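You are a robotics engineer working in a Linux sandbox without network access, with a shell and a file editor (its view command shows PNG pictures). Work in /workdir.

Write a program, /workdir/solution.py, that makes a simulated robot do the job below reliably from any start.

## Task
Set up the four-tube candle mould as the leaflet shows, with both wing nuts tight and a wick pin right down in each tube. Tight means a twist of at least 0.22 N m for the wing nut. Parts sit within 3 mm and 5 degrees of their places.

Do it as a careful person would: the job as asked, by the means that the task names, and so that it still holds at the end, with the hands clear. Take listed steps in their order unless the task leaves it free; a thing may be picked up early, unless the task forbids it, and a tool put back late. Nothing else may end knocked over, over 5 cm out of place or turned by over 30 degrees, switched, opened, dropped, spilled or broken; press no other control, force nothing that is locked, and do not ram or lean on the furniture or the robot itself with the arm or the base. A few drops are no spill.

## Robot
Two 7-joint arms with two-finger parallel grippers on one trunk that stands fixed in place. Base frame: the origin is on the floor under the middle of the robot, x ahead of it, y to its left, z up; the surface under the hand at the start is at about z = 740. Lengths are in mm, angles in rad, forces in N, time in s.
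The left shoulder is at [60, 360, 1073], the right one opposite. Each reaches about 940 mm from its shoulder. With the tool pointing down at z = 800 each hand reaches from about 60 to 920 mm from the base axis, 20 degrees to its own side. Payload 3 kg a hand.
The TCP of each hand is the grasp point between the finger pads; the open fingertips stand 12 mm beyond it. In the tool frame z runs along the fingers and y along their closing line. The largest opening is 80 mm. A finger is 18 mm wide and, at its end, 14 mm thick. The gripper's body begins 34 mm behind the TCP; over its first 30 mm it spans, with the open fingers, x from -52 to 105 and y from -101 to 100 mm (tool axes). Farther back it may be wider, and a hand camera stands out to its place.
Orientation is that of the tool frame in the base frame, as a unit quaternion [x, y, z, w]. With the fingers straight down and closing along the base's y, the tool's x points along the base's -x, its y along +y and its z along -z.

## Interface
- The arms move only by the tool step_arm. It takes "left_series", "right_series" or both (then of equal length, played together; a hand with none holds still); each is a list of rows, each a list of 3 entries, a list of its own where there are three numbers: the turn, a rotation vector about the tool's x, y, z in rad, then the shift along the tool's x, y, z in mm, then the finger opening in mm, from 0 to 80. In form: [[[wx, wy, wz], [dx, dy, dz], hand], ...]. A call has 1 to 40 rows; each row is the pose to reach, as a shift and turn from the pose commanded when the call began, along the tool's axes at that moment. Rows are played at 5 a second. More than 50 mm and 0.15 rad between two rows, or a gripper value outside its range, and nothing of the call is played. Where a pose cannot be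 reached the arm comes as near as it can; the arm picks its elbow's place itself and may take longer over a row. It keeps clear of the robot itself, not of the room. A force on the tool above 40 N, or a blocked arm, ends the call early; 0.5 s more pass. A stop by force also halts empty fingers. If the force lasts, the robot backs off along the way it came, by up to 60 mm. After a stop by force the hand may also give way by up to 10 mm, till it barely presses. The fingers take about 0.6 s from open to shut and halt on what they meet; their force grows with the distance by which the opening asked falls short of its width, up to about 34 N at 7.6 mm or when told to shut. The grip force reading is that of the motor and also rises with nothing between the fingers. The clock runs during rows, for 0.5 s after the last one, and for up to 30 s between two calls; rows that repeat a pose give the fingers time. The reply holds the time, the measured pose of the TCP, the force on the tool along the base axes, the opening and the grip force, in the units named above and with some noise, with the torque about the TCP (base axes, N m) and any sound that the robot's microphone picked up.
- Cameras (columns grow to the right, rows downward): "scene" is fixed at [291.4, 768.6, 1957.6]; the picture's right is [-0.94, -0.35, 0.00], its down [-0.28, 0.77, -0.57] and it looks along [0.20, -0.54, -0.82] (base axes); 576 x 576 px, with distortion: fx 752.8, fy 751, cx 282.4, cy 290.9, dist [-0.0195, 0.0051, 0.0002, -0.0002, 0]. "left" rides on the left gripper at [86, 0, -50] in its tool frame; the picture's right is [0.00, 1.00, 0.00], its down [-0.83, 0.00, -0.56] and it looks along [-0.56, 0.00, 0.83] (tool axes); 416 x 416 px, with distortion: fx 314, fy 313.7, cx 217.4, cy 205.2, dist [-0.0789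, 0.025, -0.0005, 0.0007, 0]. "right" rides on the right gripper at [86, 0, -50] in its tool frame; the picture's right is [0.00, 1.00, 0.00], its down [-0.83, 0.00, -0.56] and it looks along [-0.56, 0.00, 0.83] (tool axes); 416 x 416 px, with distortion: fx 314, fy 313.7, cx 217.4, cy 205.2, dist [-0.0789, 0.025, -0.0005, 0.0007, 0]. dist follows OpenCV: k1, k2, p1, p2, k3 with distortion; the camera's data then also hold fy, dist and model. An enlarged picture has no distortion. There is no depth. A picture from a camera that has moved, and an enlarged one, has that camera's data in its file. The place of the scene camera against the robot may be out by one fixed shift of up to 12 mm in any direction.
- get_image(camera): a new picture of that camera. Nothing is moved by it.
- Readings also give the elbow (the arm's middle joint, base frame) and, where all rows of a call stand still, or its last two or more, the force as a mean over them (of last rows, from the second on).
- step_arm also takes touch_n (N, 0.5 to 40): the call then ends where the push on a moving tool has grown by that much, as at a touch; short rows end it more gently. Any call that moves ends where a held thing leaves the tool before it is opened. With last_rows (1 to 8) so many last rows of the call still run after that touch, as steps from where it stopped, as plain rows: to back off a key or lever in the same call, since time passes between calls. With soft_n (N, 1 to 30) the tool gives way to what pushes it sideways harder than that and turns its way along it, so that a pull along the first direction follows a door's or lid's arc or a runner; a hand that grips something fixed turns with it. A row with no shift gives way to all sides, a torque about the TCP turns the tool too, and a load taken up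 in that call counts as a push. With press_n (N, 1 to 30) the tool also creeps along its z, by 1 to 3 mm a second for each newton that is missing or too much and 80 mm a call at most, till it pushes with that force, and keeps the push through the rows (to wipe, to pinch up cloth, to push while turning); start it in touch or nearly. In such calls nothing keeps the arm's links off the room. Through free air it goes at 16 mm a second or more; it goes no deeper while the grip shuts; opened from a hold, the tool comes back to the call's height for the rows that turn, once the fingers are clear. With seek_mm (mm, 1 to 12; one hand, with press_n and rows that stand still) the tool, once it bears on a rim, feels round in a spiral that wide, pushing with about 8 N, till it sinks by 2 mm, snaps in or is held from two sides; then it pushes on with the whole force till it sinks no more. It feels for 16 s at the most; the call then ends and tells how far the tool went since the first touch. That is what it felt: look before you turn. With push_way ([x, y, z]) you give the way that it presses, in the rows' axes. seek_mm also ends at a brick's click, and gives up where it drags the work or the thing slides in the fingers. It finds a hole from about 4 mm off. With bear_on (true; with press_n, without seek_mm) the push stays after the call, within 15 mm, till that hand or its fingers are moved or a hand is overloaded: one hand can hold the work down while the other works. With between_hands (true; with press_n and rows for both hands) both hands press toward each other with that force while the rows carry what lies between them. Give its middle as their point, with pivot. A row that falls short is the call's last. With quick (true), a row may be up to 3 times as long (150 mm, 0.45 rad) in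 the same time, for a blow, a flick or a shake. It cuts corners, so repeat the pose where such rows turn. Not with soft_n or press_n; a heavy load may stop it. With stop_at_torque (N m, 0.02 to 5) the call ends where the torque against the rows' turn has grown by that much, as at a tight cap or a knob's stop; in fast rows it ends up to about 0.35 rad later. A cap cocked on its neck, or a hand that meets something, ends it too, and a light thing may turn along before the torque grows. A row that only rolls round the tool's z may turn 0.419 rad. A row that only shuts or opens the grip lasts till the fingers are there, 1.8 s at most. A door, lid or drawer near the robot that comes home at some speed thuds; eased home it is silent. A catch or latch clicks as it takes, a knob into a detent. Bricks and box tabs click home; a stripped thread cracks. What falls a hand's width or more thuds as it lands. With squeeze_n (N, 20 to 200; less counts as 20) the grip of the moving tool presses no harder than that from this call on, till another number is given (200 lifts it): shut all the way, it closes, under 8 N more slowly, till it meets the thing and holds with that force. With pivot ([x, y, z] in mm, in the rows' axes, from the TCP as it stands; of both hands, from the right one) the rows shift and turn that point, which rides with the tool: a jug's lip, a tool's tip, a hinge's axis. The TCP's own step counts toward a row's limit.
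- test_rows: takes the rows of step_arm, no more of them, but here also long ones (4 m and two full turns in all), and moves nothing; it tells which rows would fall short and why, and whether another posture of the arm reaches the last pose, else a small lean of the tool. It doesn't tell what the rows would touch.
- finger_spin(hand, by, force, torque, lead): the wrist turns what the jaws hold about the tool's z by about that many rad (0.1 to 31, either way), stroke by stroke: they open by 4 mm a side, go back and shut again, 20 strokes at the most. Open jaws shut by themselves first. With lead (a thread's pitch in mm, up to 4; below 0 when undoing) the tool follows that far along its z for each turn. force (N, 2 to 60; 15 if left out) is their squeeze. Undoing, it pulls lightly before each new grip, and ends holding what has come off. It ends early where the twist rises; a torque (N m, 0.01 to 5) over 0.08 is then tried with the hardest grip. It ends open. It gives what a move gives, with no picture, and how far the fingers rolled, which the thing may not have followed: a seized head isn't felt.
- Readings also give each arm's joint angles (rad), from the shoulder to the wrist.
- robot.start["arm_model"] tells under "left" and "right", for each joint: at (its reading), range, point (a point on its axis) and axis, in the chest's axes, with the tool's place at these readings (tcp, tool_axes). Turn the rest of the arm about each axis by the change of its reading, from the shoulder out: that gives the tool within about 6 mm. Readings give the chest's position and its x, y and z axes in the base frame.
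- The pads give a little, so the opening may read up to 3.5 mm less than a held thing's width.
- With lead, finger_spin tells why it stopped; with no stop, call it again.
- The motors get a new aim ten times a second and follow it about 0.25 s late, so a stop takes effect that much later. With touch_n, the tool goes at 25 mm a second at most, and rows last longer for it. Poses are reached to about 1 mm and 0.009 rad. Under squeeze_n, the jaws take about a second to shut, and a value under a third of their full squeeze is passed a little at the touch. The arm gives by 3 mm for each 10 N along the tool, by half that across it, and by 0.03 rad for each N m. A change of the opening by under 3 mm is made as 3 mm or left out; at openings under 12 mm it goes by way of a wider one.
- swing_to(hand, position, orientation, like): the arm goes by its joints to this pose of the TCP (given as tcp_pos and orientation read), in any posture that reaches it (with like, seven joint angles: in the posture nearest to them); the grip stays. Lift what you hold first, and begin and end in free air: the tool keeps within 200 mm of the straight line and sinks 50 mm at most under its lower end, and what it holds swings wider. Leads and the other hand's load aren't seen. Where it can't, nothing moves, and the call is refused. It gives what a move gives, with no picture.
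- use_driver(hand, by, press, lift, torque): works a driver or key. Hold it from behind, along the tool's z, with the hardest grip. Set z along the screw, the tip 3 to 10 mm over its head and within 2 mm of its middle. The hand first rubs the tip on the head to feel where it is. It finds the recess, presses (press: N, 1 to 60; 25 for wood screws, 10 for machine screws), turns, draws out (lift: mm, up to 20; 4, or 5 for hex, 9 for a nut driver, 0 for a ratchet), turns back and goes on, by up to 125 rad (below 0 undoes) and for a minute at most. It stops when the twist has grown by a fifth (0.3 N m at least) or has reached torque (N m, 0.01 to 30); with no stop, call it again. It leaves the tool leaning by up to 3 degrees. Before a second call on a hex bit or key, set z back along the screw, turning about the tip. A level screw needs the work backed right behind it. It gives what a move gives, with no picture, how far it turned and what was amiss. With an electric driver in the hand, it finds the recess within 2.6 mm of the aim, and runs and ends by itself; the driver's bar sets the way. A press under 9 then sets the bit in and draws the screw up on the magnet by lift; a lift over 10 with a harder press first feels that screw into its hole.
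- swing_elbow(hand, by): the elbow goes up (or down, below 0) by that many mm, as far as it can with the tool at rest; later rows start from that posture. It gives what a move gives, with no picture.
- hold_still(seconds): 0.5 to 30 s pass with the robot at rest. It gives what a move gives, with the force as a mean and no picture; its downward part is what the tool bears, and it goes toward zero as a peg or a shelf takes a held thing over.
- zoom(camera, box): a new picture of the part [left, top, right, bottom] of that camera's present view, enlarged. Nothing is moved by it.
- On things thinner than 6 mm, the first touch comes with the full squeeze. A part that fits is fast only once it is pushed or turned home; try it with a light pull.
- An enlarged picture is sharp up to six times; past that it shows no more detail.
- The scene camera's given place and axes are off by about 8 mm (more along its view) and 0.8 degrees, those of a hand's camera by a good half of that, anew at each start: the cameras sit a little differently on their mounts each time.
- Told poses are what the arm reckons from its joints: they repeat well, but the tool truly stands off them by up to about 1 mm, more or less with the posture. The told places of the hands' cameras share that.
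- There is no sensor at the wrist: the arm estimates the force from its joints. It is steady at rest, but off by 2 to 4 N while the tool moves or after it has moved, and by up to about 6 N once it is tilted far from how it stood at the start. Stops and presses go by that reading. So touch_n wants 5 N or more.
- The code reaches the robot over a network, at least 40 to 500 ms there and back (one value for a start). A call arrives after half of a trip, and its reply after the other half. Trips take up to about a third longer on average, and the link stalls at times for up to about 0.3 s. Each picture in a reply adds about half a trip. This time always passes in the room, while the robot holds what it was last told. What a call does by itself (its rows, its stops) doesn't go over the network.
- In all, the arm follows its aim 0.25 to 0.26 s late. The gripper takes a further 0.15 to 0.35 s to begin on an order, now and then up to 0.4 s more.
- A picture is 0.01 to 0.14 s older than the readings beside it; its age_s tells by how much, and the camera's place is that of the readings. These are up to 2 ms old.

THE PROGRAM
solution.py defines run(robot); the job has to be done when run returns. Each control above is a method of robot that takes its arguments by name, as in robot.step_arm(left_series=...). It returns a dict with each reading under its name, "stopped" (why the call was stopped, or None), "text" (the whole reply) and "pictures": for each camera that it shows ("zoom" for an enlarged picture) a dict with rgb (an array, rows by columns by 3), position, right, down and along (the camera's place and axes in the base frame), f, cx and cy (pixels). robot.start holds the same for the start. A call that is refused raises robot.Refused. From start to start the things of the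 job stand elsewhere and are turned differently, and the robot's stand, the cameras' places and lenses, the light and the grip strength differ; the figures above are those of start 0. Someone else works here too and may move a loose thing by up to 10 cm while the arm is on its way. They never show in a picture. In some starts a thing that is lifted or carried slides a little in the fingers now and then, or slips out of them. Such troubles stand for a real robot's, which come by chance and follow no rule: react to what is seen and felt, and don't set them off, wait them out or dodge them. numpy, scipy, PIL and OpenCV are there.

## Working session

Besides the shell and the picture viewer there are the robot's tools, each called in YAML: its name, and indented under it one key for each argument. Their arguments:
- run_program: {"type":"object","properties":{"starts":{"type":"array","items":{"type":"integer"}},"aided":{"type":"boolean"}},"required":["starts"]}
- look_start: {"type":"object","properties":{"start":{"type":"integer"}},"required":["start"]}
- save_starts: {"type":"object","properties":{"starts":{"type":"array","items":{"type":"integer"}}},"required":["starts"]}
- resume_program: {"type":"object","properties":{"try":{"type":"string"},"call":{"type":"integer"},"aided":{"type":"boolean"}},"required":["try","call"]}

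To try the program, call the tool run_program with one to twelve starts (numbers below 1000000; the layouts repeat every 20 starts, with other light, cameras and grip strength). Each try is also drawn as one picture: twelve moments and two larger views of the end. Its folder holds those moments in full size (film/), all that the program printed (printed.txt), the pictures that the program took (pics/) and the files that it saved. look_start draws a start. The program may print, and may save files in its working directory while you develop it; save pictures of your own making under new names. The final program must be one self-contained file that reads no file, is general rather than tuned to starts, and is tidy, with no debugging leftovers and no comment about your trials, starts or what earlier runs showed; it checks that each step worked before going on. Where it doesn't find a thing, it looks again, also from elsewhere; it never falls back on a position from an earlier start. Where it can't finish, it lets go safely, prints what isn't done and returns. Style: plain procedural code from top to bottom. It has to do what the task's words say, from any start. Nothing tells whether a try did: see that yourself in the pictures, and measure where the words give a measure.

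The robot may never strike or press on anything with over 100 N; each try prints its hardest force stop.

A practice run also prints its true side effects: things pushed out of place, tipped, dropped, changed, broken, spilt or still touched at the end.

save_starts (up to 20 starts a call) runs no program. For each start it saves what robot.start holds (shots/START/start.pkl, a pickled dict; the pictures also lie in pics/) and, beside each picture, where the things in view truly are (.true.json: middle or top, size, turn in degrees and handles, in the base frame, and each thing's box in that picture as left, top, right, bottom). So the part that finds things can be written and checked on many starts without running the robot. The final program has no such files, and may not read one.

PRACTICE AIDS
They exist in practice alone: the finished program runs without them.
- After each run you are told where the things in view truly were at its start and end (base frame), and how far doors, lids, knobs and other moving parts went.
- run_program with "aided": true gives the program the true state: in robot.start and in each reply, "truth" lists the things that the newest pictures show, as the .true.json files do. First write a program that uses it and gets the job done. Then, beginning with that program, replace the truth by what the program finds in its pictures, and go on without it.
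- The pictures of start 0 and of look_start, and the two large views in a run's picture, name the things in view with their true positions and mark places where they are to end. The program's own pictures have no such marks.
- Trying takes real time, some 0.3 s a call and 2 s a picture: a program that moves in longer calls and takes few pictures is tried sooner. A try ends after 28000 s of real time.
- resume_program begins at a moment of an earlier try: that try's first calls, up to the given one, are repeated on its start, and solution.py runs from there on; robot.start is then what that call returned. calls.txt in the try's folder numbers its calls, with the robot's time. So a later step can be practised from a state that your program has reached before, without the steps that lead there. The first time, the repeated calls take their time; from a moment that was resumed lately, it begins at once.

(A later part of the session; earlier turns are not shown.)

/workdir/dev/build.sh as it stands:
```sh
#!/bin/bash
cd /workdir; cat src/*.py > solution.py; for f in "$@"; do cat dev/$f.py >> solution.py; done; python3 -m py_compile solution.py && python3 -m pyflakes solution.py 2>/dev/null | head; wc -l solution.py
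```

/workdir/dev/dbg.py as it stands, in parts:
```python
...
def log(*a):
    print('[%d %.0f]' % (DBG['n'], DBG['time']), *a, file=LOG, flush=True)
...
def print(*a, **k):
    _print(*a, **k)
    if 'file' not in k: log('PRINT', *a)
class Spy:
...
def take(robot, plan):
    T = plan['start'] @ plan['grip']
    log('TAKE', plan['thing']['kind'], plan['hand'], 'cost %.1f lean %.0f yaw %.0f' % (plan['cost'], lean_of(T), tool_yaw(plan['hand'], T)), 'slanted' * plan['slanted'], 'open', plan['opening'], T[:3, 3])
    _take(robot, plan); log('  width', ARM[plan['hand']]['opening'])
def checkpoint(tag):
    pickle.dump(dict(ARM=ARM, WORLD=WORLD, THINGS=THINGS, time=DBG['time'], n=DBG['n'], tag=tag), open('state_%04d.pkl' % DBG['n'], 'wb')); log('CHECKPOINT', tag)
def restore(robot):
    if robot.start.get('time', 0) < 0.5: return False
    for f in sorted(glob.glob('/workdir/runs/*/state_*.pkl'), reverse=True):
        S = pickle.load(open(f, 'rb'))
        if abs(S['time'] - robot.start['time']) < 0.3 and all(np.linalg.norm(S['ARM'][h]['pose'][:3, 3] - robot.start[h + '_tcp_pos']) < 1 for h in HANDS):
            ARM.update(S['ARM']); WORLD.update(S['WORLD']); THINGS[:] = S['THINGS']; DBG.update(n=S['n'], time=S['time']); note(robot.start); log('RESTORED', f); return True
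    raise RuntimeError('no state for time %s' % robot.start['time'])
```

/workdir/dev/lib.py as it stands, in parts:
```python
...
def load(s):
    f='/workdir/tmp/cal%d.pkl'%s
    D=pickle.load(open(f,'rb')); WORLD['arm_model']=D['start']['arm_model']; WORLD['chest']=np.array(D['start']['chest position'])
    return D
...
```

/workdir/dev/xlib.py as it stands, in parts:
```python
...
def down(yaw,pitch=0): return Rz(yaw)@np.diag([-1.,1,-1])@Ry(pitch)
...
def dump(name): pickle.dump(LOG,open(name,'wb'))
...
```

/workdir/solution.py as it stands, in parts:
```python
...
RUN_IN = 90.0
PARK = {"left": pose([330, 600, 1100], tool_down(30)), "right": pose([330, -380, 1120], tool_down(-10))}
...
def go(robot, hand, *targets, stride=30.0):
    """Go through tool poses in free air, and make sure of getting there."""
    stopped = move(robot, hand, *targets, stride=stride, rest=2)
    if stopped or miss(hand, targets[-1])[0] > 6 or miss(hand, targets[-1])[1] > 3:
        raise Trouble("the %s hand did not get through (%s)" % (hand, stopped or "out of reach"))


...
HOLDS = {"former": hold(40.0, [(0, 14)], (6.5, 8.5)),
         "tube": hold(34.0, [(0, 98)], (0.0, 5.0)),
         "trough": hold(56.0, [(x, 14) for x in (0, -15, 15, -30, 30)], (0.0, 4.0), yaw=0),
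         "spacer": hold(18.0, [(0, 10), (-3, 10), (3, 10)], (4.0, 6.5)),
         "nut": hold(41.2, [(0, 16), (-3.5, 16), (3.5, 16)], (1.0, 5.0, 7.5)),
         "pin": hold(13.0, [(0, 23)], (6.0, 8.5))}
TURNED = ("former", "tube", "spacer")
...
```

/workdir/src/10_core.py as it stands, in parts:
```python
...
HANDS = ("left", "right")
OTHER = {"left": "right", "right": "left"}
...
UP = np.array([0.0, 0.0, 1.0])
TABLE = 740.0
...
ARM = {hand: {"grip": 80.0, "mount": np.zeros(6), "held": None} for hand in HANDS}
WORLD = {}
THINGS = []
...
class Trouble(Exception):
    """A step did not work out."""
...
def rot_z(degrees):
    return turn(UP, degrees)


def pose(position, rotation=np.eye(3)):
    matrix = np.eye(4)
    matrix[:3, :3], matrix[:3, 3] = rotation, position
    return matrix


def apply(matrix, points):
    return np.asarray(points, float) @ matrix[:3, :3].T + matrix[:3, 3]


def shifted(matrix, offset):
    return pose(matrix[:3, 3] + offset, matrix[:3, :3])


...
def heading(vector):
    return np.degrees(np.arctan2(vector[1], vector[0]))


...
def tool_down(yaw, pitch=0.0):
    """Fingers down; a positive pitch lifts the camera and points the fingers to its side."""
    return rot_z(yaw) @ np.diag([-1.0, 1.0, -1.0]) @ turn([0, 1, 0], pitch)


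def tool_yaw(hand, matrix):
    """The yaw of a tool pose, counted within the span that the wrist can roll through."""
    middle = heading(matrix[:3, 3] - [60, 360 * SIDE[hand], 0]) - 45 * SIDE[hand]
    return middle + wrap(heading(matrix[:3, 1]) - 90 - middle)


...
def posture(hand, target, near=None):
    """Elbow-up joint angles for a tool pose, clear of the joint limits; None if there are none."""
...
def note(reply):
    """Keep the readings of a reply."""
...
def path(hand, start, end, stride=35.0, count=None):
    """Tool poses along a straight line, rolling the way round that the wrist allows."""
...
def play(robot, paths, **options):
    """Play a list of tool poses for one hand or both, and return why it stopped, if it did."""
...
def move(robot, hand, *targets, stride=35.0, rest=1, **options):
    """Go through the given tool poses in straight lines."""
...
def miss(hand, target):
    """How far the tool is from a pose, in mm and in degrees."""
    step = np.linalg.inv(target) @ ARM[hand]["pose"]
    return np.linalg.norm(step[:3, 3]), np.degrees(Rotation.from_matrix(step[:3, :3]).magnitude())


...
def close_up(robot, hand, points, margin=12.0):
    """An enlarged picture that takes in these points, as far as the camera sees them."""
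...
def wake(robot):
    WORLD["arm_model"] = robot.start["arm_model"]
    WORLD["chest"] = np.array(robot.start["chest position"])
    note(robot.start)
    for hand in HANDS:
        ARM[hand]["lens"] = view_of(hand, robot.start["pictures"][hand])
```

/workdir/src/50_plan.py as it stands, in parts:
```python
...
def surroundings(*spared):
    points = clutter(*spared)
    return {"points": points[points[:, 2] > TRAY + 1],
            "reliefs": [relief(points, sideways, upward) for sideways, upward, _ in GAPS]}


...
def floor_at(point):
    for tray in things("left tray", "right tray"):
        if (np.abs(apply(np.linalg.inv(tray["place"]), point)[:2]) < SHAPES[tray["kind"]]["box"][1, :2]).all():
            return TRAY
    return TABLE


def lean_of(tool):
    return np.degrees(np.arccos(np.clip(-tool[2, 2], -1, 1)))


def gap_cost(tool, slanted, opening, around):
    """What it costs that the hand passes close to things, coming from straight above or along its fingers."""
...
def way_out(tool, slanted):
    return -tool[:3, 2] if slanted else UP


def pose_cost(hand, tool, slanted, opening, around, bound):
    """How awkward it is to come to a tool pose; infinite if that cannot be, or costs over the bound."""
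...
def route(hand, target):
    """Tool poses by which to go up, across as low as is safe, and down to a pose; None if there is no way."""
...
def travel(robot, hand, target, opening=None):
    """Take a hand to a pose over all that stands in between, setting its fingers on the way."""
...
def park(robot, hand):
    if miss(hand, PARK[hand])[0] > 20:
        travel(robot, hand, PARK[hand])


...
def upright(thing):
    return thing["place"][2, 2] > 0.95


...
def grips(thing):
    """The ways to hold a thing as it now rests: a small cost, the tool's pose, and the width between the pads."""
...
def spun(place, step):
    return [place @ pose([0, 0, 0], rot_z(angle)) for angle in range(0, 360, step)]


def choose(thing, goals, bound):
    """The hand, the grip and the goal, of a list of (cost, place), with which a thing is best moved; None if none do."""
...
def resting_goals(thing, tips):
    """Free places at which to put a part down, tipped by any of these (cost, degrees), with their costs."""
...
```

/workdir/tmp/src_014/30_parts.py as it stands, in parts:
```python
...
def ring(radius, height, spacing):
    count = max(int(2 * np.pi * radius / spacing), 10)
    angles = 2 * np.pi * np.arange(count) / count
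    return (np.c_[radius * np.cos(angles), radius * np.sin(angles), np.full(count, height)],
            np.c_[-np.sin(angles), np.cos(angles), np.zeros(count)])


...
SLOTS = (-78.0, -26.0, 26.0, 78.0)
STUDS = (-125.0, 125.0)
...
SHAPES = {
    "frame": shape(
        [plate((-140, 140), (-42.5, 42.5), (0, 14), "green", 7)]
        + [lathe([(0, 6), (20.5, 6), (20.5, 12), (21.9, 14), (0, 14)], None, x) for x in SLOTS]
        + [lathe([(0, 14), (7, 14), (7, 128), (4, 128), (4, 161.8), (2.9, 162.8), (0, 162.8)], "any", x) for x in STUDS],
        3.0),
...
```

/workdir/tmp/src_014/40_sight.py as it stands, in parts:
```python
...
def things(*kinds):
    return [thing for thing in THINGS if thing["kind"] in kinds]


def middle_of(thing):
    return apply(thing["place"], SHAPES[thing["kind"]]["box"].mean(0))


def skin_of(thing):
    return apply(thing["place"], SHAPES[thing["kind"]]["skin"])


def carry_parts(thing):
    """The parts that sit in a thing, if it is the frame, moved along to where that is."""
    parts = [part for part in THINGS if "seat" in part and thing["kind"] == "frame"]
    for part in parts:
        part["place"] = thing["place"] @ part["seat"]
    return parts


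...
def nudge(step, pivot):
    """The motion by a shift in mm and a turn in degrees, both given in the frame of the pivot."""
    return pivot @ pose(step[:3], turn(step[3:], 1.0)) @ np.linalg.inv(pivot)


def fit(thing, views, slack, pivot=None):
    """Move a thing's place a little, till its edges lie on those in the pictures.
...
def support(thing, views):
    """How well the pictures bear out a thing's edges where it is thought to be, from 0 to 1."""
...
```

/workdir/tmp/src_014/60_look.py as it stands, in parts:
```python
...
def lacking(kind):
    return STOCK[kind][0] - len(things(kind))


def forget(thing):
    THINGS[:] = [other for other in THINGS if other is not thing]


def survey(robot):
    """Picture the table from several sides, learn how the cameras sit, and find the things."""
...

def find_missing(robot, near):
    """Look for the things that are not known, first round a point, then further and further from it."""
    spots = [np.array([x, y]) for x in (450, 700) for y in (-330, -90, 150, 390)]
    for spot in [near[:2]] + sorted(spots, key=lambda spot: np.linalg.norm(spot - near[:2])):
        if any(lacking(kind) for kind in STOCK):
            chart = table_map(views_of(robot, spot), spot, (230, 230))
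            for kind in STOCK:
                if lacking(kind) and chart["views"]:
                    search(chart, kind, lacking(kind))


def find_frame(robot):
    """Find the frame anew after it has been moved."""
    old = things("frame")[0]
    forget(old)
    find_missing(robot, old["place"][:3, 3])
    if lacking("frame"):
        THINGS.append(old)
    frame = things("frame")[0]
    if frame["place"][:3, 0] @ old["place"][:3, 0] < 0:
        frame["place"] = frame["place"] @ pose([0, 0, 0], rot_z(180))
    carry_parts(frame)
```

```bash
cd /workdir; cat > src/70_handle.py <<'E'


# ---------------------------------------------------------------- taking and putting

# For each part: the height of its seat in the frame, how far above that it enters, and round which height and how
# widely the mould's edges are looked at to aim it.
SEATS = {"former": (6.0, 8.0, 14, 48), "tube": (24.0, 12.0, 28, 32), "trough": (128.0, 35.0, 134, 170),
         "spacer": (137.2, 25.6, 156, 14), "nut": (154.2, 8.6, 158, 14), "pin": (137.2, 122.0, 137, 40)}


def mould():
    return things("frame")[0]["place"]


def fingers(robot, hand, opening):
    ARM[hand]["grip"] = opening
    play(robot, {hand: [ARM[hand]["pose"]]})


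def has_slipped(hand):
    return bool(ARM[hand]["held"]) and ARM[hand]["opening"] < ARM[hand]["width"] - 6


def check_hold(hand):
    if has_slipped(hand):
        raise Trouble("the %s slipped out of the fingers" % ARM[hand]["held"]["kind"])


def creep(robot, hand, *targets, stride=2.0, touch=7.0):
    """Go on slowly, as far as the last pose or till something is touched."""
    move(robot, hand, *targets, stride=stride, touch_n=touch)
    check_hold(hand)


def press(robot, hand, poses, force, **options):
    """Go through tool poses while pushing straight down."""
    play(robot, {hand: poses}, press_n=force, push_way=(-ARM[hand]["pose"][2, :3]).tolist(), **options)
    check_hold(hand)


def rise_over(thing, tool, way):
    """How far the tool has to draw back for its fingertips to be level with a thing's top."""
    return (skin_of(thing)[:, 2].max() - apply(tool, [[-9, 0, 12], [9, 0, 12]])[:, 2].min()) / way[2]


def take(robot, plan):
    """Come over a thing, see exactly where it is, grip it and lift it."""
    hand, thing, target = plan["hand"], plan["thing"], plan["tool"]
    kind, way = thing["kind"], way_out(target, plan["slanted"])
    rise = rise_over(thing, target, way)
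    back = max(RUN_IN * plan["slanted"], rise + 20)
    park(robot, OTHER[hand])
    travel(robot, hand, shifted(target, back * way), plan["opening"])
    if plan["slanted"]:
        go(robot, hand, shifted(target, (rise + 20) * way), stride=15.0)
    before, views = thing["place"], [close_up(robot, hand, skin_of(thing))]
    fit(thing, views, np.array(thing["slack"]) * [1, 1, 0.25, 1, 1, 1])
    seen = thing["place"] @ np.linalg.inv(before) @ target
    moved = seen[:3, 3] - target[:3, 3]
    target = pose(seen[:3, 3], rot_z(heading(seen[:3, 1]) - heading(target[:3, 1])) @ target[:3, :3])
    target[2, 3] = max(target[2, 3], plan["tool"][2, 3])
    there = support(thing, views) > 0.5
    if not there or np.linalg.norm(moved) > 2 and gap_cost(target, plan["slanted"], plan["opening"], surroundings(thing)) > 9:
        go(robot, hand, shifted(plan["tool"], back * way), stride=15.0)
        if not there:
            forget(thing)
        raise Trouble("the %s is no longer where it was seen" % kind)
    creep(robot, hand, shifted(target, (rise + 4) * way), target, stride=4.0, touch=8.0)
    if miss(hand, target)[0] < 3:
        fingers(robot, hand, 0)
    if not -4.5 < ARM[hand]["opening"] - plan["width"] < 2.5:
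        fingers(robot, hand, plan["opening"])
        go(robot, hand, shifted(ARM[hand]["pose"], back * way), stride=15.0)
        forget(thing)
        raise Trouble("the fingers did not get hold of the %s" % kind)
    plan["origin"], thing["moves"] = thing["place"], thing.get("moves", 0) + 1
    ARM[hand].update(held=thing, hold=np.linalg.inv(target) @ thing["place"], width=ARM[hand]["opening"])
    lift = 70 if kind == "pin" and upright(thing) else back - 15
    go(robot, hand, shifted(target, 4 * UP), shifted(target, 4 * UP + lift * way), stride=10.0)


def sight_held(hand, view):
    """Correct where the held thing sits in the fingers, where it may have slid or swung."""
    thing, tool = ARM[hand]["held"], ARM[hand]["pose"]
    check_hold(hand)
    for slack in ((1.5, 0.4, 1.5, 0.7, 2.5, 0.7), (5, 0.4, 6, 1, 10, 1)):
        thing["place"] = tool @ ARM[hand]["hold"]
        fit(thing, [view], slack, tool)
        if support(thing, [view]) > 0.55:
            ARM[hand]["hold"] = np.linalg.inv(tool) @ thing["place"]
            return
    raise Trouble("the %s does not sit in the fingers as it should" % thing["kind"])


def sight_mould(view, focus, reach):
    """Correct the mould's place by its edges round a point, and tell whether they are there."""
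    frame, views = things("frame")[0], [dict(view, focus=focus, reach=reach)]
    before = frame["place"]
    fit(frame, views, (1.5, 1.5, 0.6, 0, 0, 0.5 if reach > 100 else 0.1), pose(focus))
    there = support(frame, views) > 0.4
    frame["place"] = frame["place"] if there else before
    carry_parts(frame)
    return there


def over(hand, place, height):
    """The tool pose that brings the held thing so high over a place."""
    return shifted(place @ np.linalg.inv(ARM[hand]["hold"]), height * UP)


def height_over(thing, seat):
    return thing["place"][2, 3] - (mould() @ seat)[2, 3]


def line_up(robot, hand, seat):
    """Bring the held part just over the height at which it enters its seat, by looking at both."""
    part = ARM[hand]["held"]
    _, entry, mouth, reach = SEATS[part["kind"]]
    beside = pose([0, 50 * (part["kind"] == "trough"), 0])
    travel(robot, hand, over(hand, mould() @ seat @ beside, entry + 32))
    for first in (True, False):
        focus = apply(mould(), [seat[0, 3], 0, mouth])
        view = close_up(robot, hand, np.concatenate([skin_of(part), focus + ring(min(reach, 80), 0, 5)[0]]))
        sight_held(hand, view)
        if (first or part["kind"] != "trough") and not sight_mould(view, focus, reach):
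            find_frame(robot)
            raise Trouble("the mould was not where it had been seen")
        if first:
            go(robot, hand, over(hand, mould() @ seat, entry + 16), over(hand, mould() @ seat, entry + 8), stride=10.0)


def let_go(robot, hand):
    """Open the fingers and draw them up from the thing."""
    thing = ARM[hand]["held"]
    ARM[hand]["held"] = None
    fingers(robot, hand, int(ARM[hand]["width"]) + 10)
    go(robot, hand, shifted(ARM[hand]["pose"], (rise_over(thing, ARM[hand]["pose"], UP) + 25) * UP), stride=10.0)


def set_down(robot, hand, goal):
    """Put the held part down for the time being: on the table, or an upright pin into a tube."""
    part = ARM[hand]["held"]
    in_tube = part["kind"] == "pin" and goal[2, 2] > 0.8
    entry = SEATS["pin"][1] if in_tube else 0.0
    travel(robot, hand, over(hand, goal, entry + 32))
    sight_held(hand, close_up(robot, hand, skin_of(part)))
    creep(robot, hand, over(hand, goal, entry + 10), over(hand, goal, 0 if in_tube else -3), stride=4.0)
    if part["place"][2, 3] > goal[2, 3] + (25 if in_tube else 8):
        go(robot, hand, over(hand, goal, entry + 32), stride=15.0)
        raise Trouble("something is in the way of the %s" % part["kind"])
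    let_go(robot, hand)
    part["place"], part["slack"] = goal, (4, 4, 4, 8, 8, 8)
    if goal[2, 2] > 0.8:
        floor = TABLE + SEATS["pin"][0] if in_tube else floor_at(goal[:3, 3])
        part["place"] = pose([goal[0, 3], goal[1, 3], floor], rot_z(heading(goal[:3, 0])))
        part["slack"] = (4, 4, 4 * in_tube, in_tube, in_tube, 0 if part["kind"] in TURNED else 12)


def sits_right(robot, hand, part, seat):
    """Whether a picture shows a part in its seat; if so it counts as a part of the mould from now on."""
    views, spin = [close_up(robot, hand, skin_of(part))], 0 if part["kind"] in TURNED else 3
    for guess in (mould() @ seat, part["place"]):
        part["place"], part["slack"] = guess, (1.5, 1.5, 2, 3, 3, spin)
        fit(part, views, part["slack"])
        if support(part, views) > 0.5:
            error = np.linalg.inv(mould() @ seat) @ part["place"]
            if np.linalg.norm(error[:3, 3]) < 2.6 and Rotation.from_matrix(error[:3, :3]).magnitude() < np.radians(4):
                part["seat"] = seat
                carry_parts(things("frame")[0])
            break
    return "seat" in part


def put_in(robot, hand, seat):
    """Lower the held part into its seat, feeling for the way in if it catches, and let go."""
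    part = ARM[hand]["held"]
    kind, entry = part["kind"], SEATS[part["kind"]][1]
    line_up(robot, hand, seat)
    creep(robot, hand, over(hand, mould() @ seat, entry + 3), over(hand, mould() @ seat, -5), stride=2.0 + 2 * (kind == "pin"))
    for _ in range(2):
        if height_over(part, seat) > 2:
            press(robot, hand, [ARM[hand]["pose"]] * 3, 10, seek_mm=2.5)
    if height_over(part, seat) > entry - 4:
        go(robot, hand, shifted(ARM[hand]["pose"], 30 * UP), stride=10.0)
        raise Trouble("the %s did not go in" % kind)
    let_go(robot, hand)
    if not sits_right(robot, hand, part, seat):
        raise Trouble("the %s does not sit right" % kind)
E
cat > src/75_nuts.py <<'E'


# ---------------------------------------------------------------- the wing nuts

THREAD = 1.25
TIGHT = 0.30
# The tool's pose in a nut's frame with the fingers shut on the hub, one on each side of the wings.
FLAT_GRIP = pose([0, 0, 15.5], tool_down(0))


def best_sweep(hands, nut, seat, grip, span):
    """The hand that best turns a nut clockwise by a span of degrees in one grip, and the nut's seat at the start."""
    around, seats, options = surroundings(nut), spun(seat, 15), []
    for hand in hands:
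        tools = [mould() @ place @ grip for place in seats]
        costs = np.array([pose_cost(hand, tool, False, 52, around, np.inf) for tool in tools])
        for k, place in enumerate(seats):
            window = k - np.arange(span // 15 + 1)
            if tool_yaw(hand, tools[k]) > tool_yaw(hand, tools[window[-1]]):
                options.append((costs[window].max() + costs[window].mean(), hand, place))
    cost, hand, place = min(options, key=lambda option: option[0])
    if np.isinf(cost):
        raise Trouble("there is no room to turn the wing nut")
    return hand, place


def start_nut(robot, hand, seat):
    """Set the held nut on its stud and turn it till a light pull shows that the thread has caught."""
    nut, span = ARM[hand]["held"], 180
    _, seat = best_sweep([hand], nut, seat, np.linalg.inv(ARM[hand]["hold"]), span)
    line_up(robot, hand, seat)
    creep(robot, hand, over(hand, mould() @ seat, SEATS["nut"][1] + 3), over(hand, mould() @ seat, 0), stride=1.0)
    stud = nut["place"] @ np.linalg.inv(pose([0, 0, 0], nut["place"][:3, :3]))
    press(robot, hand, [nudge(np.r_[0, 0, 0, 0, 0, -angle], stud) @ ARM[hand]["pose"] for angle in np.linspace(0, span, 25)], 5)
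    low = ARM[hand]["pose"]
    creep(robot, hand, shifted(low, 7 * UP), stride=1.0)
    if miss(hand, low)[0] > 3.5:
        go(robot, hand, shifted(ARM[hand]["pose"], 25 * UP), stride=10.0)
        raise Trouble("the wing nut did not catch its thread")
    nut["seat"] = pose([seat[0, 3], 0, seat[2, 3] + height_over(nut, seat)], rot_z(heading(mould()[:3, :3].T @ nut["place"][:3, 0])))
    let_go(robot, hand)


def sight_nut(robot, hand, nut):
    """Correct a nut's height on its stud and the way its wings point, and the stud's place with it."""
    frame, views = things("frame")[0], [close_up(robot, hand, skin_of(nut))]
    carry_parts(frame)
    guess = nut["place"]
    for spin in (0, 35, 80, 130):
        nut["place"] = guess @ pose([0, 0, 0], rot_z(spin))
        fit(nut, views, (0.6, 0.6, 1.5, 0, 0, 18))
        fit(nut, views, (0.3, 0.3, 0.7, 0, 0, 4))
        if support(nut, views) > 0.55:
            nut["seat"] = np.linalg.inv(mould()) @ nut["place"]
            nut["seat"][:2, 3] = np.sign(nut["seat"][0, 3]) * STUDS[1], 0
            carry_parts(frame)
            return
    nut["place"] = guess
    raise Trouble("the wing nut does not show on its stud")


def twist_at_rest(robot, hand):
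    play(robot, {hand: [ARM[hand]["pose"]] * 3})
    return ARM[hand]["moment"][2]


def tighten(robot, nut):
    """Run a nut down its stud, half a turn at a time, till the twist that it takes shows it to be tight."""
    seat, span = seat_of("nut", nut["seat"][0, 3]), 210
    hand, first = best_sweep(HANDS, nut, nut["seat"], FLAT_GRIP, span)
    last, idle = tool_yaw(hand, mould() @ first @ FLAT_GRIP) - span, None

    def tool_at(yaw, rise=0.0):
        return pose(apply(nut["place"], FLAT_GRIP[:3, 3]) + rise * UP, tool_down(yaw))

    def wings():
        return last + span - (last + span - heading(nut["place"][:3, 0])) % 180

    park(robot, OTHER[hand])
    travel(robot, hand, tool_at(wings(), 35), 54)
    for stroke in range(26):
        sight_nut(robot, hand, nut)
        if stroke == 0:
            go(robot, hand, tool_at(wings(), 35))
        height, yaw = height_over(nut, seat), wings()
        go(robot, hand, tool_at(yaw), stride=8.0)
        idle = ARM[hand]["moment"][2] if idle is None else idle
        fingers(robot, hand, 0)
        if not 11 < ARM[hand]["opening"] < 19:
            fingers(robot, hand, 54)
            continue
        stopped = height < 0.4 or move(robot, hand, tool_at(last, -THREAD * (yaw - last) / 360), stop_at_torque=0.45)
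        twist = twist_at_rest(robot, hand)
        while stopped and twist - idle < TIGHT + 0.08 and tool_yaw(hand, ARM[hand]["pose"]) > last + 3:
            move(robot, hand, ARM[hand]["pose"] @ pose([0, 0, 0], rot_z(5)), rest=3)
            twist = ARM[hand]["moment"][2]
        fingers(robot, hand, 54)
        idle = twist_at_rest(robot, hand)
        turned = yaw - tool_yaw(hand, ARM[hand]["pose"])
        nut["seat"] = nut["seat"] @ pose([0, 0, -min(THREAD * turned / 360, max(height, 0))], rot_z(-turned))
        if twist - idle > TIGHT:
            sight_nut(robot, hand, nut)
            nut["tight"] = height_over(nut, seat) < 1.8
            break
    go(robot, hand, shifted(ARM[hand]["pose"], 45 * UP), stride=10.0)
    if not nut.get("tight"):
        raise Trouble("the wing nut did not come tight on its spacer")
E
cat > src/80_steps.py <<'E'


# ---------------------------------------------------------------- what to move next

def seat_of(kind, x):
    return pose([x, 0, SEATS[kind][0]], rot_z(90 if kind == "pin" else 0))


def seated(kind, x):
    """The parts of a kind that sit in the mould at this place along it: one or none."""
    return [part for part in things(kind) if "seat" in part and abs(part["seat"][0, 3] - x) < 5]


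def at_mould(part):
    return (np.abs(apply(np.linalg.inv(mould()), middle_of(part))[:2]) < SHAPES["frame"]["box"][1, :2]).all()


def standing_goals(part):
    """Places at which a part stands up when let go, though it may be held a little tipped; for a pin, the free tubes."""
    if part["kind"] == "pin":
        return [(rise / 5, shifted(place, rise * UP)) for x in SLOTS if not seated("pin", x) and not upright(part)
                for rise in (3, 12) for place in spun(mould() @ seat_of("pin", x), 15)]
    tips = (0,) if upright(part) or part["kind"] == "tube" else (0, 10, -10, 18, -18, 24, -24, 29, -29)
    return resting_goals(part, [(abs(tip) / 4, tip) for tip in tips])


def lying_goals(part):
    """Free places at which to lay a part, priced by how well it can be taken from there to be stood up."""
    around, goals = surroundings(part), []
    for price, place in resting_goals(part, [(0.0, 90), (0.0, -90)]):
        ease = 12.0
        for extra, tool, width in grips(dict(part, place=place)):
            if extra <= 0.8 and tool[:3, 2] @ place[:3, 2] < -0.35:
                ease = min([ease] + [pose_cost(hand, tool, True, int(width) + 14, around, ease) for hand in HANDS])
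        goals.append((price + ease, place))
    return goals


def next_move(kind, x):
    """The plan for the next move toward filling a seat: into it if that can be, else to a handier place."""
    def into_seat(_):
        return [(0.0, place) for place in spun(mould() @ seat_of(kind, x), 180 if kind in ("trough", "pin") else 15)]

    def aside(part):
        return standing_goals(part) if upright(part) else lying_goals(part)

    loose = [part for part in things(*HOLDS) if "seat" not in part]
    wanted = [part for part in loose if part["kind"] == kind]
    wanted = [part for part in wanted if at_mould(part)] or wanted
    standing, fallen = ([part for part in wanted if upright(part) == state] for state in (True, False))
    beside = [part for part in loose if part["kind"] != kind and any(
        np.linalg.norm(skin_of(part) - middle_of(other), axis=1).min() < 60 for other in wanted)]
    for parts, goals_for, bound in ((fallen, standing_goals, 30), (fallen, aside, 40), (standing, into_seat, 12),
                                    (standing, aside, 25), (standing, into_seat, 40), (beside, aside, 50)):
        plan = None
        for part in parts:
            if goals_for is not aside or part.get("moves", 0) < 3:
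                plan = choose(part, goals_for(part), plan["cost"] if plan else bound) or plan
        if plan:
            return dict(plan, seat=np.linalg.inv(mould()) @ plan["goal"] if goals_for is into_seat else None)
    raise Trouble("no %s can be brought to its seat" % kind)
E
cat > dev/t_plan.py <<'E'
import sys; sys.path.insert(0,'dev')
from lib import *
from multiprocessing import Pool
cv2.setNumThreads(1)
def sethand(h,T):
    ARM[h].update(pose=T,angles=posture(h,T))
    if ARM[h]['held']: ARM[h]['held']['place']=T@ARM[h]['hold']
def do(P,up):
    th=P['thing']; h=P['hand']; T0=P['tool']; hold=np.linalg.inv(T0)@th['place']; T1=P['goal']@np.linalg.inv(hold); sethand(OTHER[h],PARK[OTHER[h]])
    txt='%s%s%.1f/%d%s'%(th['kind'][:2],h[0].upper(),P['cost'],lean_of(T0),'s'*P['slanted'])
    if not upright(th): txt+='>%d^%d'%(lean_of(T1),np.degrees(np.arccos(P['goal'][2,2]*.99999)))
    way=way_out(T0,P['slanted']); rise=rise_over(th,T0,way); back=max(RUN_IN*P['slanted'],rise+20)
    if route(h,shifted(T0,back*way)) is None: txt+='(R0)'
    lift=70 if th['kind']=='pin' and upright(th) else back-15
    ARM[h].update(held=th,hold=hold); sethand(h,shifted(T0,4*UP+lift*way))
    if th['kind']=='nut' and P['seat'] is not None:
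        try: _,st=best_sweep([h],th,P['seat'],np.linalg.inv(hold),180); T1=mould()@st@np.linalg.inv(hold)
        except Trouble: txt+='(SWEEP)'
    if route(h,shifted(T1,up*UP)) is None: txt+='(R1)'
    sethand(h,T1); ARM[h]['held']=None; sethand(h,shifted(T1,50*UP)); th['moves']=th.get('moves',0)+1
    return txt
def one(s):
    D=load(s); THINGS[:]=pickle.load(open('tmp/things%d.pkl'%s,'rb')); o=[]; t0=time.time()
    for h in HANDS: ARM[h]['held']=None; sethand(h,PARK[h])
    steps=[('former',x) for x in (-78,78,-26,26)]+[('tube',x) for x in (-78,78,-26,26)]+[('trough',0)]+[(k,x) for k in ('spacer','nut') for x in STUDS]+[('pin',x) for x in SLOTS]
    for kind,x in steps:
        if len(sys.argv)>2 and kind not in sys.argv[2]:
            th=[t for t in things(kind) if 'seat' not in t][0]; th['seat']=seat_of(kind,x); th['place']=mould()@th['seat']; continue
        for k in range(6):
            try: P=next_move(kind,x)
            except Trouble:
                pickle.dump(THINGS,open('tmp/stuck%d%s.pkl'%(s,kind),'wb'))
                o.append(kind+'NONE'); th=[t for t in things(kind) if 'seat' not in t][0]; th['seat']=seat_of(kind,x); th['place']=mould()@th['seat']; break
            th=P['thing']; tube=th['kind']=='pin' and P['goal'][2,2]>.8
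            if P['seat'] is not None:
                tx=do(P,SEATS[kind][1]+32); th['seat']=P['seat']; th['place']=mould()@th['seat']
                if P['cost']>8 or '(' in tx or kind=='nut': o.append(tx)
                if kind=='nut':
                    try: best_sweep(HANDS,th,th['seat'],FLAT_GRIP,210)
                    except Trouble: o.append('(RATCHET)')
                break
            o.append('~'+do(P,32+122*tube)); g=P['goal']; th['place']=g
            if g[2,2]>0.8: th['place']=pose([*g[:2,3],TABLE+137.2 if tube else floor_at(g[:3,3])],rot_z(heading(g[:3,0])))
        else: o.append(kind+'LOOP')
    print(s,'%.0fs'%(time.time()-t0),' '.join(o),flush=True)
if __name__=='__main__':
    with Pool(2) as p: p.map(one,eval(sys.argv[1]),1)
E
sleep 200; cat tmp/search.txt
```

```text
0 47s []
1 48s []
2 44s []
3 50s []
4 40s []
5 40s []
6 47s []
7 47s []
8 47s []
9 47s []
10 48s []
11 46s []
12 47s ['tube 4.3']
13 50s []
```

```bash
cd /workdir; cat > src/90_run.py <<'E'


# ---------------------------------------------------------------- the job

STEPS = ([(kind, SLOTS[k]) for kind in ("former", "tube") for k in (0, 3, 1, 2)] + [("trough", 0.0)]
         + [(kind, x) for kind in ("spacer", "nut") for x in STUDS] + [("pin", x) for x in SLOTS])


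def is_done(kind, x):
    return any(kind != "nut" or part.get("tight") for part in seated(kind, x))


def deliver(robot, plan):
    """Bring the held part where the plan wants it, or back where it was if that has failed three times."""
    hand, part = plan["hand"], plan["thing"]
    plan["tries"] = plan.get("tries", 0) + 1
    if plan["tries"] > 3 and part["kind"] != "pin":
        set_down(robot, hand, plan["origin"])
    elif plan["seat"] is None:
        set_down(robot, hand, plan["goal"])
    elif part["kind"] == "nut":
        start_nut(robot, hand, plan["seat"])
    else:
        put_in(robot, hand, plan["seat"])


def recover(robot, plan):
    """Find out what a failed move has left behind, and look for whatever is lost."""
    note(robot.hold_still(seconds=2.0))
    if plan and has_slipped(plan["hand"]):
        hand, part = plan["hand"], plan["thing"]
        let_go(robot, hand)
        close = plan["seat"] is not None and np.linalg.norm((part["place"] - mould() @ plan["seat"])[:2, 3]) < 15
        if not (close and sits_right(robot, hand, part, plan["seat"])):
            forget(part)
    find_missing(robot)


def fill_seat(robot, kind, x):
    """Do one step of the leaflet, in as many moves and tries as it takes."""
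    plan, failed = None, False
    for _ in range(14):
        try:
            if failed:
                recover(robot, plan)
            if not seated(kind, x):
                if not (plan and ARM[plan["hand"]]["held"]):
                    plan = next_move(kind, x)
                    take(robot, plan)
                deliver(robot, plan)
            if kind == "nut" and seated(kind, x):
                tighten(robot, seated(kind, x)[0])
            failed = False
        except (Trouble, robot.Refused) as trouble:
            print("Setback:", trouble)
            failed = True
        if is_done(kind, x):
            return
    raise Trouble("too many setbacks with the %s" % kind)


def withdraw(robot, hand):
    """Lower anything still held till it rests, let go of it, and take the hand out of the way."""
    try:
        if ARM[hand]["held"]:
            drop = skin_of(ARM[hand]["held"])[:, 2].min() - TABLE
            move(robot, hand, shifted(ARM[hand]["pose"], -(drop + 3) * UP), stride=4.0, touch_n=6.0)
            let_go(robot, hand)
        park(robot, hand)
    except (Trouble, robot.Refused) as trouble:
        print("The %s hand stays where it is: %s" % (hand, trouble))


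def run(robot):
    wake(robot)
    try:
        survey(robot)
        find_missing(robot)
        if lacking("frame"):
            raise Trouble("the mould's frame was not found")
        for kind, x in STEPS:
            fill_seat(robot, kind, x)
    except (Trouble, robot.Refused) as trouble:
        print("Stopped:", trouble)
    for hand in HANDS:
        withdraw(robot, hand)
    left = ["%s at %+.0f mm" % step for step in STEPS if not is_done(*step)]
    print("Not done: " + ", ".join(left) if left else "The mould is set up.")
E
python3 - <<'E'
p='src/60_look.py'; s=open(p).read()
s=s.replace('''def forget(thing):
''','''def forget(thing):
    WORLD["last seen"] = middle_of(thing)[:2]
''').replace('''def find_missing(robot, near):
    """Look for the things that are not known, first round a point, then further and further from it."""
''','''def find_missing(robot):
    """Look for the things that are not known, first where one was last seen, then further and further from there."""
    near = WORLD.get("last seen", np.array([560.0, 0.0]))
''').replace("[near[:2]] + sorted(spots, key=lambda spot: np.linalg.norm(spot - near[:2]))","[near] + sorted(spots, key=lambda spot: np.linalg.norm(spot - near))").replace('find_missing(robot, old["place"][:3, 3])','find_missing(robot)')
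open(p,'w').write(s)
p='dev/dbg.py'; s=open(p).read()
s=s.replace("T = plan['start'] @ plan['grip']","T = plan['tool']").replace("'open', plan['opening'], T[:3, 3])","'open', plan['opening'], T[:3, 3], 'to seat' if plan['seat'] is not None else 'to rest %s tip %.0f' % (plan['goal'][:3, 3], np.degrees(np.arccos(plan['goal'][2, 2] * .99999))))")
s+='''
_fill_seat = fill_seat
def fill_seat(robot, kind, x):
    if is_done(kind, x): return
    checkpoint('%s %d' % (kind, x)); _fill_seat(robot, kind, x)
_let_go = let_go
def let_go(robot, hand):
    log('  let go', ARM[hand]['held']['kind'], ARM[hand]['held']['place'][:3, 3], 'F', ARM[hand]['force']); _let_go(robot, hand)
_twist_at_rest = twist_at_rest
def twist_at_rest(robot, hand):
    m = _twist_at_rest(robot, hand); log('  twist %.2f' % m, 'yaw %.0f' % tool_yaw(hand, ARM[hand]['pose']), 'open', ARM[hand]['opening'], 'F', ARM[hand]['force']); return m
_wake, _survey, _run = wake, survey, run
def run(robot):
    global wake, survey
    robot = Spy(robot); t0 = _time.time()
    if restore(robot): wake = survey = lambda robot: None
    try: _run(robot)
    except Exception: print(traceback.format_exc())
    checkpoint('end'); log('REAL %.0f s, cpu %.0f s' % (_time.time() - t0, _time.process_time()))
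'''
open(p,'w').write(s)
E
sleep 60; cat tmp/search.txt | tail -7; dev/build.sh dbg
```

```text
12 47s ['tube 4.3']
13 50s []
14 46s []
15 45s []
16 53s []
17 51s []
18 38s []
1667 solution.py
```

run_program:
  starts: [16,0]

```text
start 16: the program ran to its end; ended at 314 s after 88 calls; force stops 0; side effects: none; picture: runs/015_start16/film.png
truly, at the start (base frame, mm): mould frame middle [480.0, -83.0, 821.0], turned -2.0 degrees; tip former middle [393.0, 375.0, 759.0], turned -90.0 degrees; mould tube middle [524.0, 348.0, 799.0], turned 75.0 degrees; wick pin middle [446.0, -353.0, 826.0], turned -90.0 degrees; tip former middle [467.0, 243.0, 759.0], turned 30.0 degrees; mould tube middle [533.0, 290.0, 799.0], turned -90.0 degrees; wick pin middle [498.0, -354.0, 826.0], turned -90.0 degrees; tip former middle [672.0, 377.0, 755.0], turned -89.0 degrees; mould tube middle [626.0, 435.0, 799.0], turned 145.0 degrees; wick pin middle [550.0, -353.0, 826.0], turned -90.0 degrees; tip former middle [465.0, 317.0, 759.0], turned 22.0 degrees; mould tube middle [678.0, 298.0, 795.0], turned 56.0 degrees; wick pin middle [602.0, -354.0, 826.0], turned -90.0 degrees; pouring trough middle [503.0, -207.0, 756.0], turned 0.0 degrees; spacer middle [553.0, -283.0, 752.0], turned -90.0 degrees; spacer middle [608.0, -283.0, 752.0], turned -90.0 degrees
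truly, at the end (base frame, mm): mould frame middle [480.0, -83.0, 821.0], turned -2.0 degrees; tip former middle [559.0, -85.0, 761.0], turned 133.0 degrees; mould tube middle [524.0, 348.0, 799.0], turned 75.0 degrees; wick pin middle [446.0, -353.0, 826.0], turned -90.0 degrees; tip former middle [402.0, -81.0, 761.0], turned 74.0 degrees; mould tube middle [533.0, 290.0, 799.0], turned -90.0 degrees; wick pin middle [498.0, -354.0, 826.0], turned -90.0 degrees; tip former middle [672.0, 377.0, 755.0], turned -89.0 degrees; mould tube middle [600.0, 413.0, 799.0], turned 145.0 degrees; wick pin middle [550.0, -353.0, 826.0], turned -90.0 degrees; tip former middle [507.0, -84.0, 761.0], turned -3.0 degrees; mould tube middle [678.0, 298.0, 795.0], turned 56.0 degrees; wick pin middle [602.0, -354.0, 826.0], turned -90.0 degrees; pouring trough middle [503.0, -207.0, 756.0], turned 0.0 degrees; spacer middle [553.0, -283.0, 752.0], turned -90.0 degrees; spacer middle [608.0, -283.0, 752.0], turned -90.0 degrees
Setback: no former can be brought to its seat
Setback: no former can be brought to its seat
Setback: no former can be brought to its seat
Setback: no former can be brought to its seat
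Setback: no former can be brought to its seat
Setback: no former can be brought to its seat
Setback: no former can be brought to its seat
Setback: no former can be brought to its seat
Setback: no former can be brought to its seat
Setback: no former can be brought to its seat
Setback: no former can be brought to its seat
Setback: no former can be brought to its seat
Setback: no former can be brought to its seat
Stopped: too many setbacks with the former
Not done: former at +26 mm, tube at -78 mm, tube at +78 mm, tube at -26 mm, tube at +26 mm, trough at +0 mm, spacer at -125 mm, spacer at +125 mm, nut at -125 mm, nut at +125 mm, pin at -78 mm, pin at -26 mm, pin at +26 mm, pin at +78 mm

start 0: the program ran to its end; ended at 810 s after 363 calls; force stops 0; side effects: none; picture: runs/015_start0/film.png
truly, at the start (base frame, mm): mould frame middle [576.0, 27.0, 821.0], turned -157.0 degrees; tip former middle [427.0, 377.0, 759.0], turned -89.0 degrees; mould tube middle [567.0, 380.0, 799.0], turned -89.0 degrees; wick pin middle [500.0, -358.0, 826.0], turned -89.0 degrees; tip former middle [429.0, 292.0, 759.0], turned -89.0 degrees; mould tube middle [569.0, 295.0, 799.0], turned -89.0 degrees; wick pin middle [552.0, -357.0, 826.0], turned -89.0 degrees; tip former middle [509.0, 376.0, 759.0], turned -62.0 degrees; mould tube middle [655.0, 418.0, 799.0], turned -22.0 degrees; wick pin middle [603.0, -355.0, 826.0], turned -89.0 degrees; tip former middle [514.0, 305.0, 759.0], turned -4.0 degrees; mould tube middle [659.0, 321.0, 799.0], turned 61.0 degrees; wick pin middle [782.0, -234.0, 744.0], turned 38.0 degrees; pouring trough middle [555.0, -210.0, 756.0], turned 1.0 degrees; spacer middle [592.0, -303.0, 752.0], turned -43.0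 degrees; spacer middle [676.0, -296.0, 752.0], turned 17.0 degrees
truly, at the end (base frame, mm): mould frame middle [575.0, 29.0, 821.0], turned -159.0 degrees; tip former middle [648.0, 58.0, 761.0], turned 160.0 degrees; mould tube middle [502.0, 1.0, 819.0], turned -98.0 degrees; wick pin middle [500.0, -358.0, 826.0], turned -89.0 degrees; tip former middle [502.0, 1.0, 761.0], turned -142.0 degrees; mould tube middle [600.0, 39.0, 819.0], turned -98.0 degrees; wick pin middle [552.0, -357.0, 826.0], turned -89.0 degrees; tip former middle [600.0, 39.0, 761.0], turned -131.0 degrees; mould tube middle [552.0, 20.0, 819.0], turned -31.0 degrees; wick pin middle [603.0, -355.0, 826.0], turned -89.0 degrees; tip former middle [551.0, 20.0, 761.0], turned 137.0 degrees; mould tube middle [648.0, 58.0, 819.0], turned -68.0 degrees; wick pin middle [782.0, -234.0, 744.0], turned 38.0 degrees; pouring trough middle [576.0, 29.0, 881.0], turned 21.0 degrees; spacer middle [692.0, 75.0, 886.0], turned 51.0 degrees; spacer middle [459.0, -16.0, 886.0], turned -46.0 degrees
Setback: the former is no longer where it was seen
Setback: the left hand did not get through (out of reach)
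Setback: no free way for the right hand
Setback: no free way for the right hand
Setback: no free way for the right hand
Setback: no free way for the right hand
Setback: no free way for the right hand
Setback: no free way for the right hand
Setback: no free way for the right hand
Setback: no free way for the right hand
Setback: no free way for the right hand
Setback: no free way for the right hand
Setback: no free way for the right hand
Setback: no free way for the right hand
Setback: no free way for the right hand
Setback: no free way for the right hand
Stopped: too many setbacks with the nut
Not done: nut at +125 mm, pin at -78 mm, pin at -26 mm, pin at +26 mm, pin at +78 mm
```

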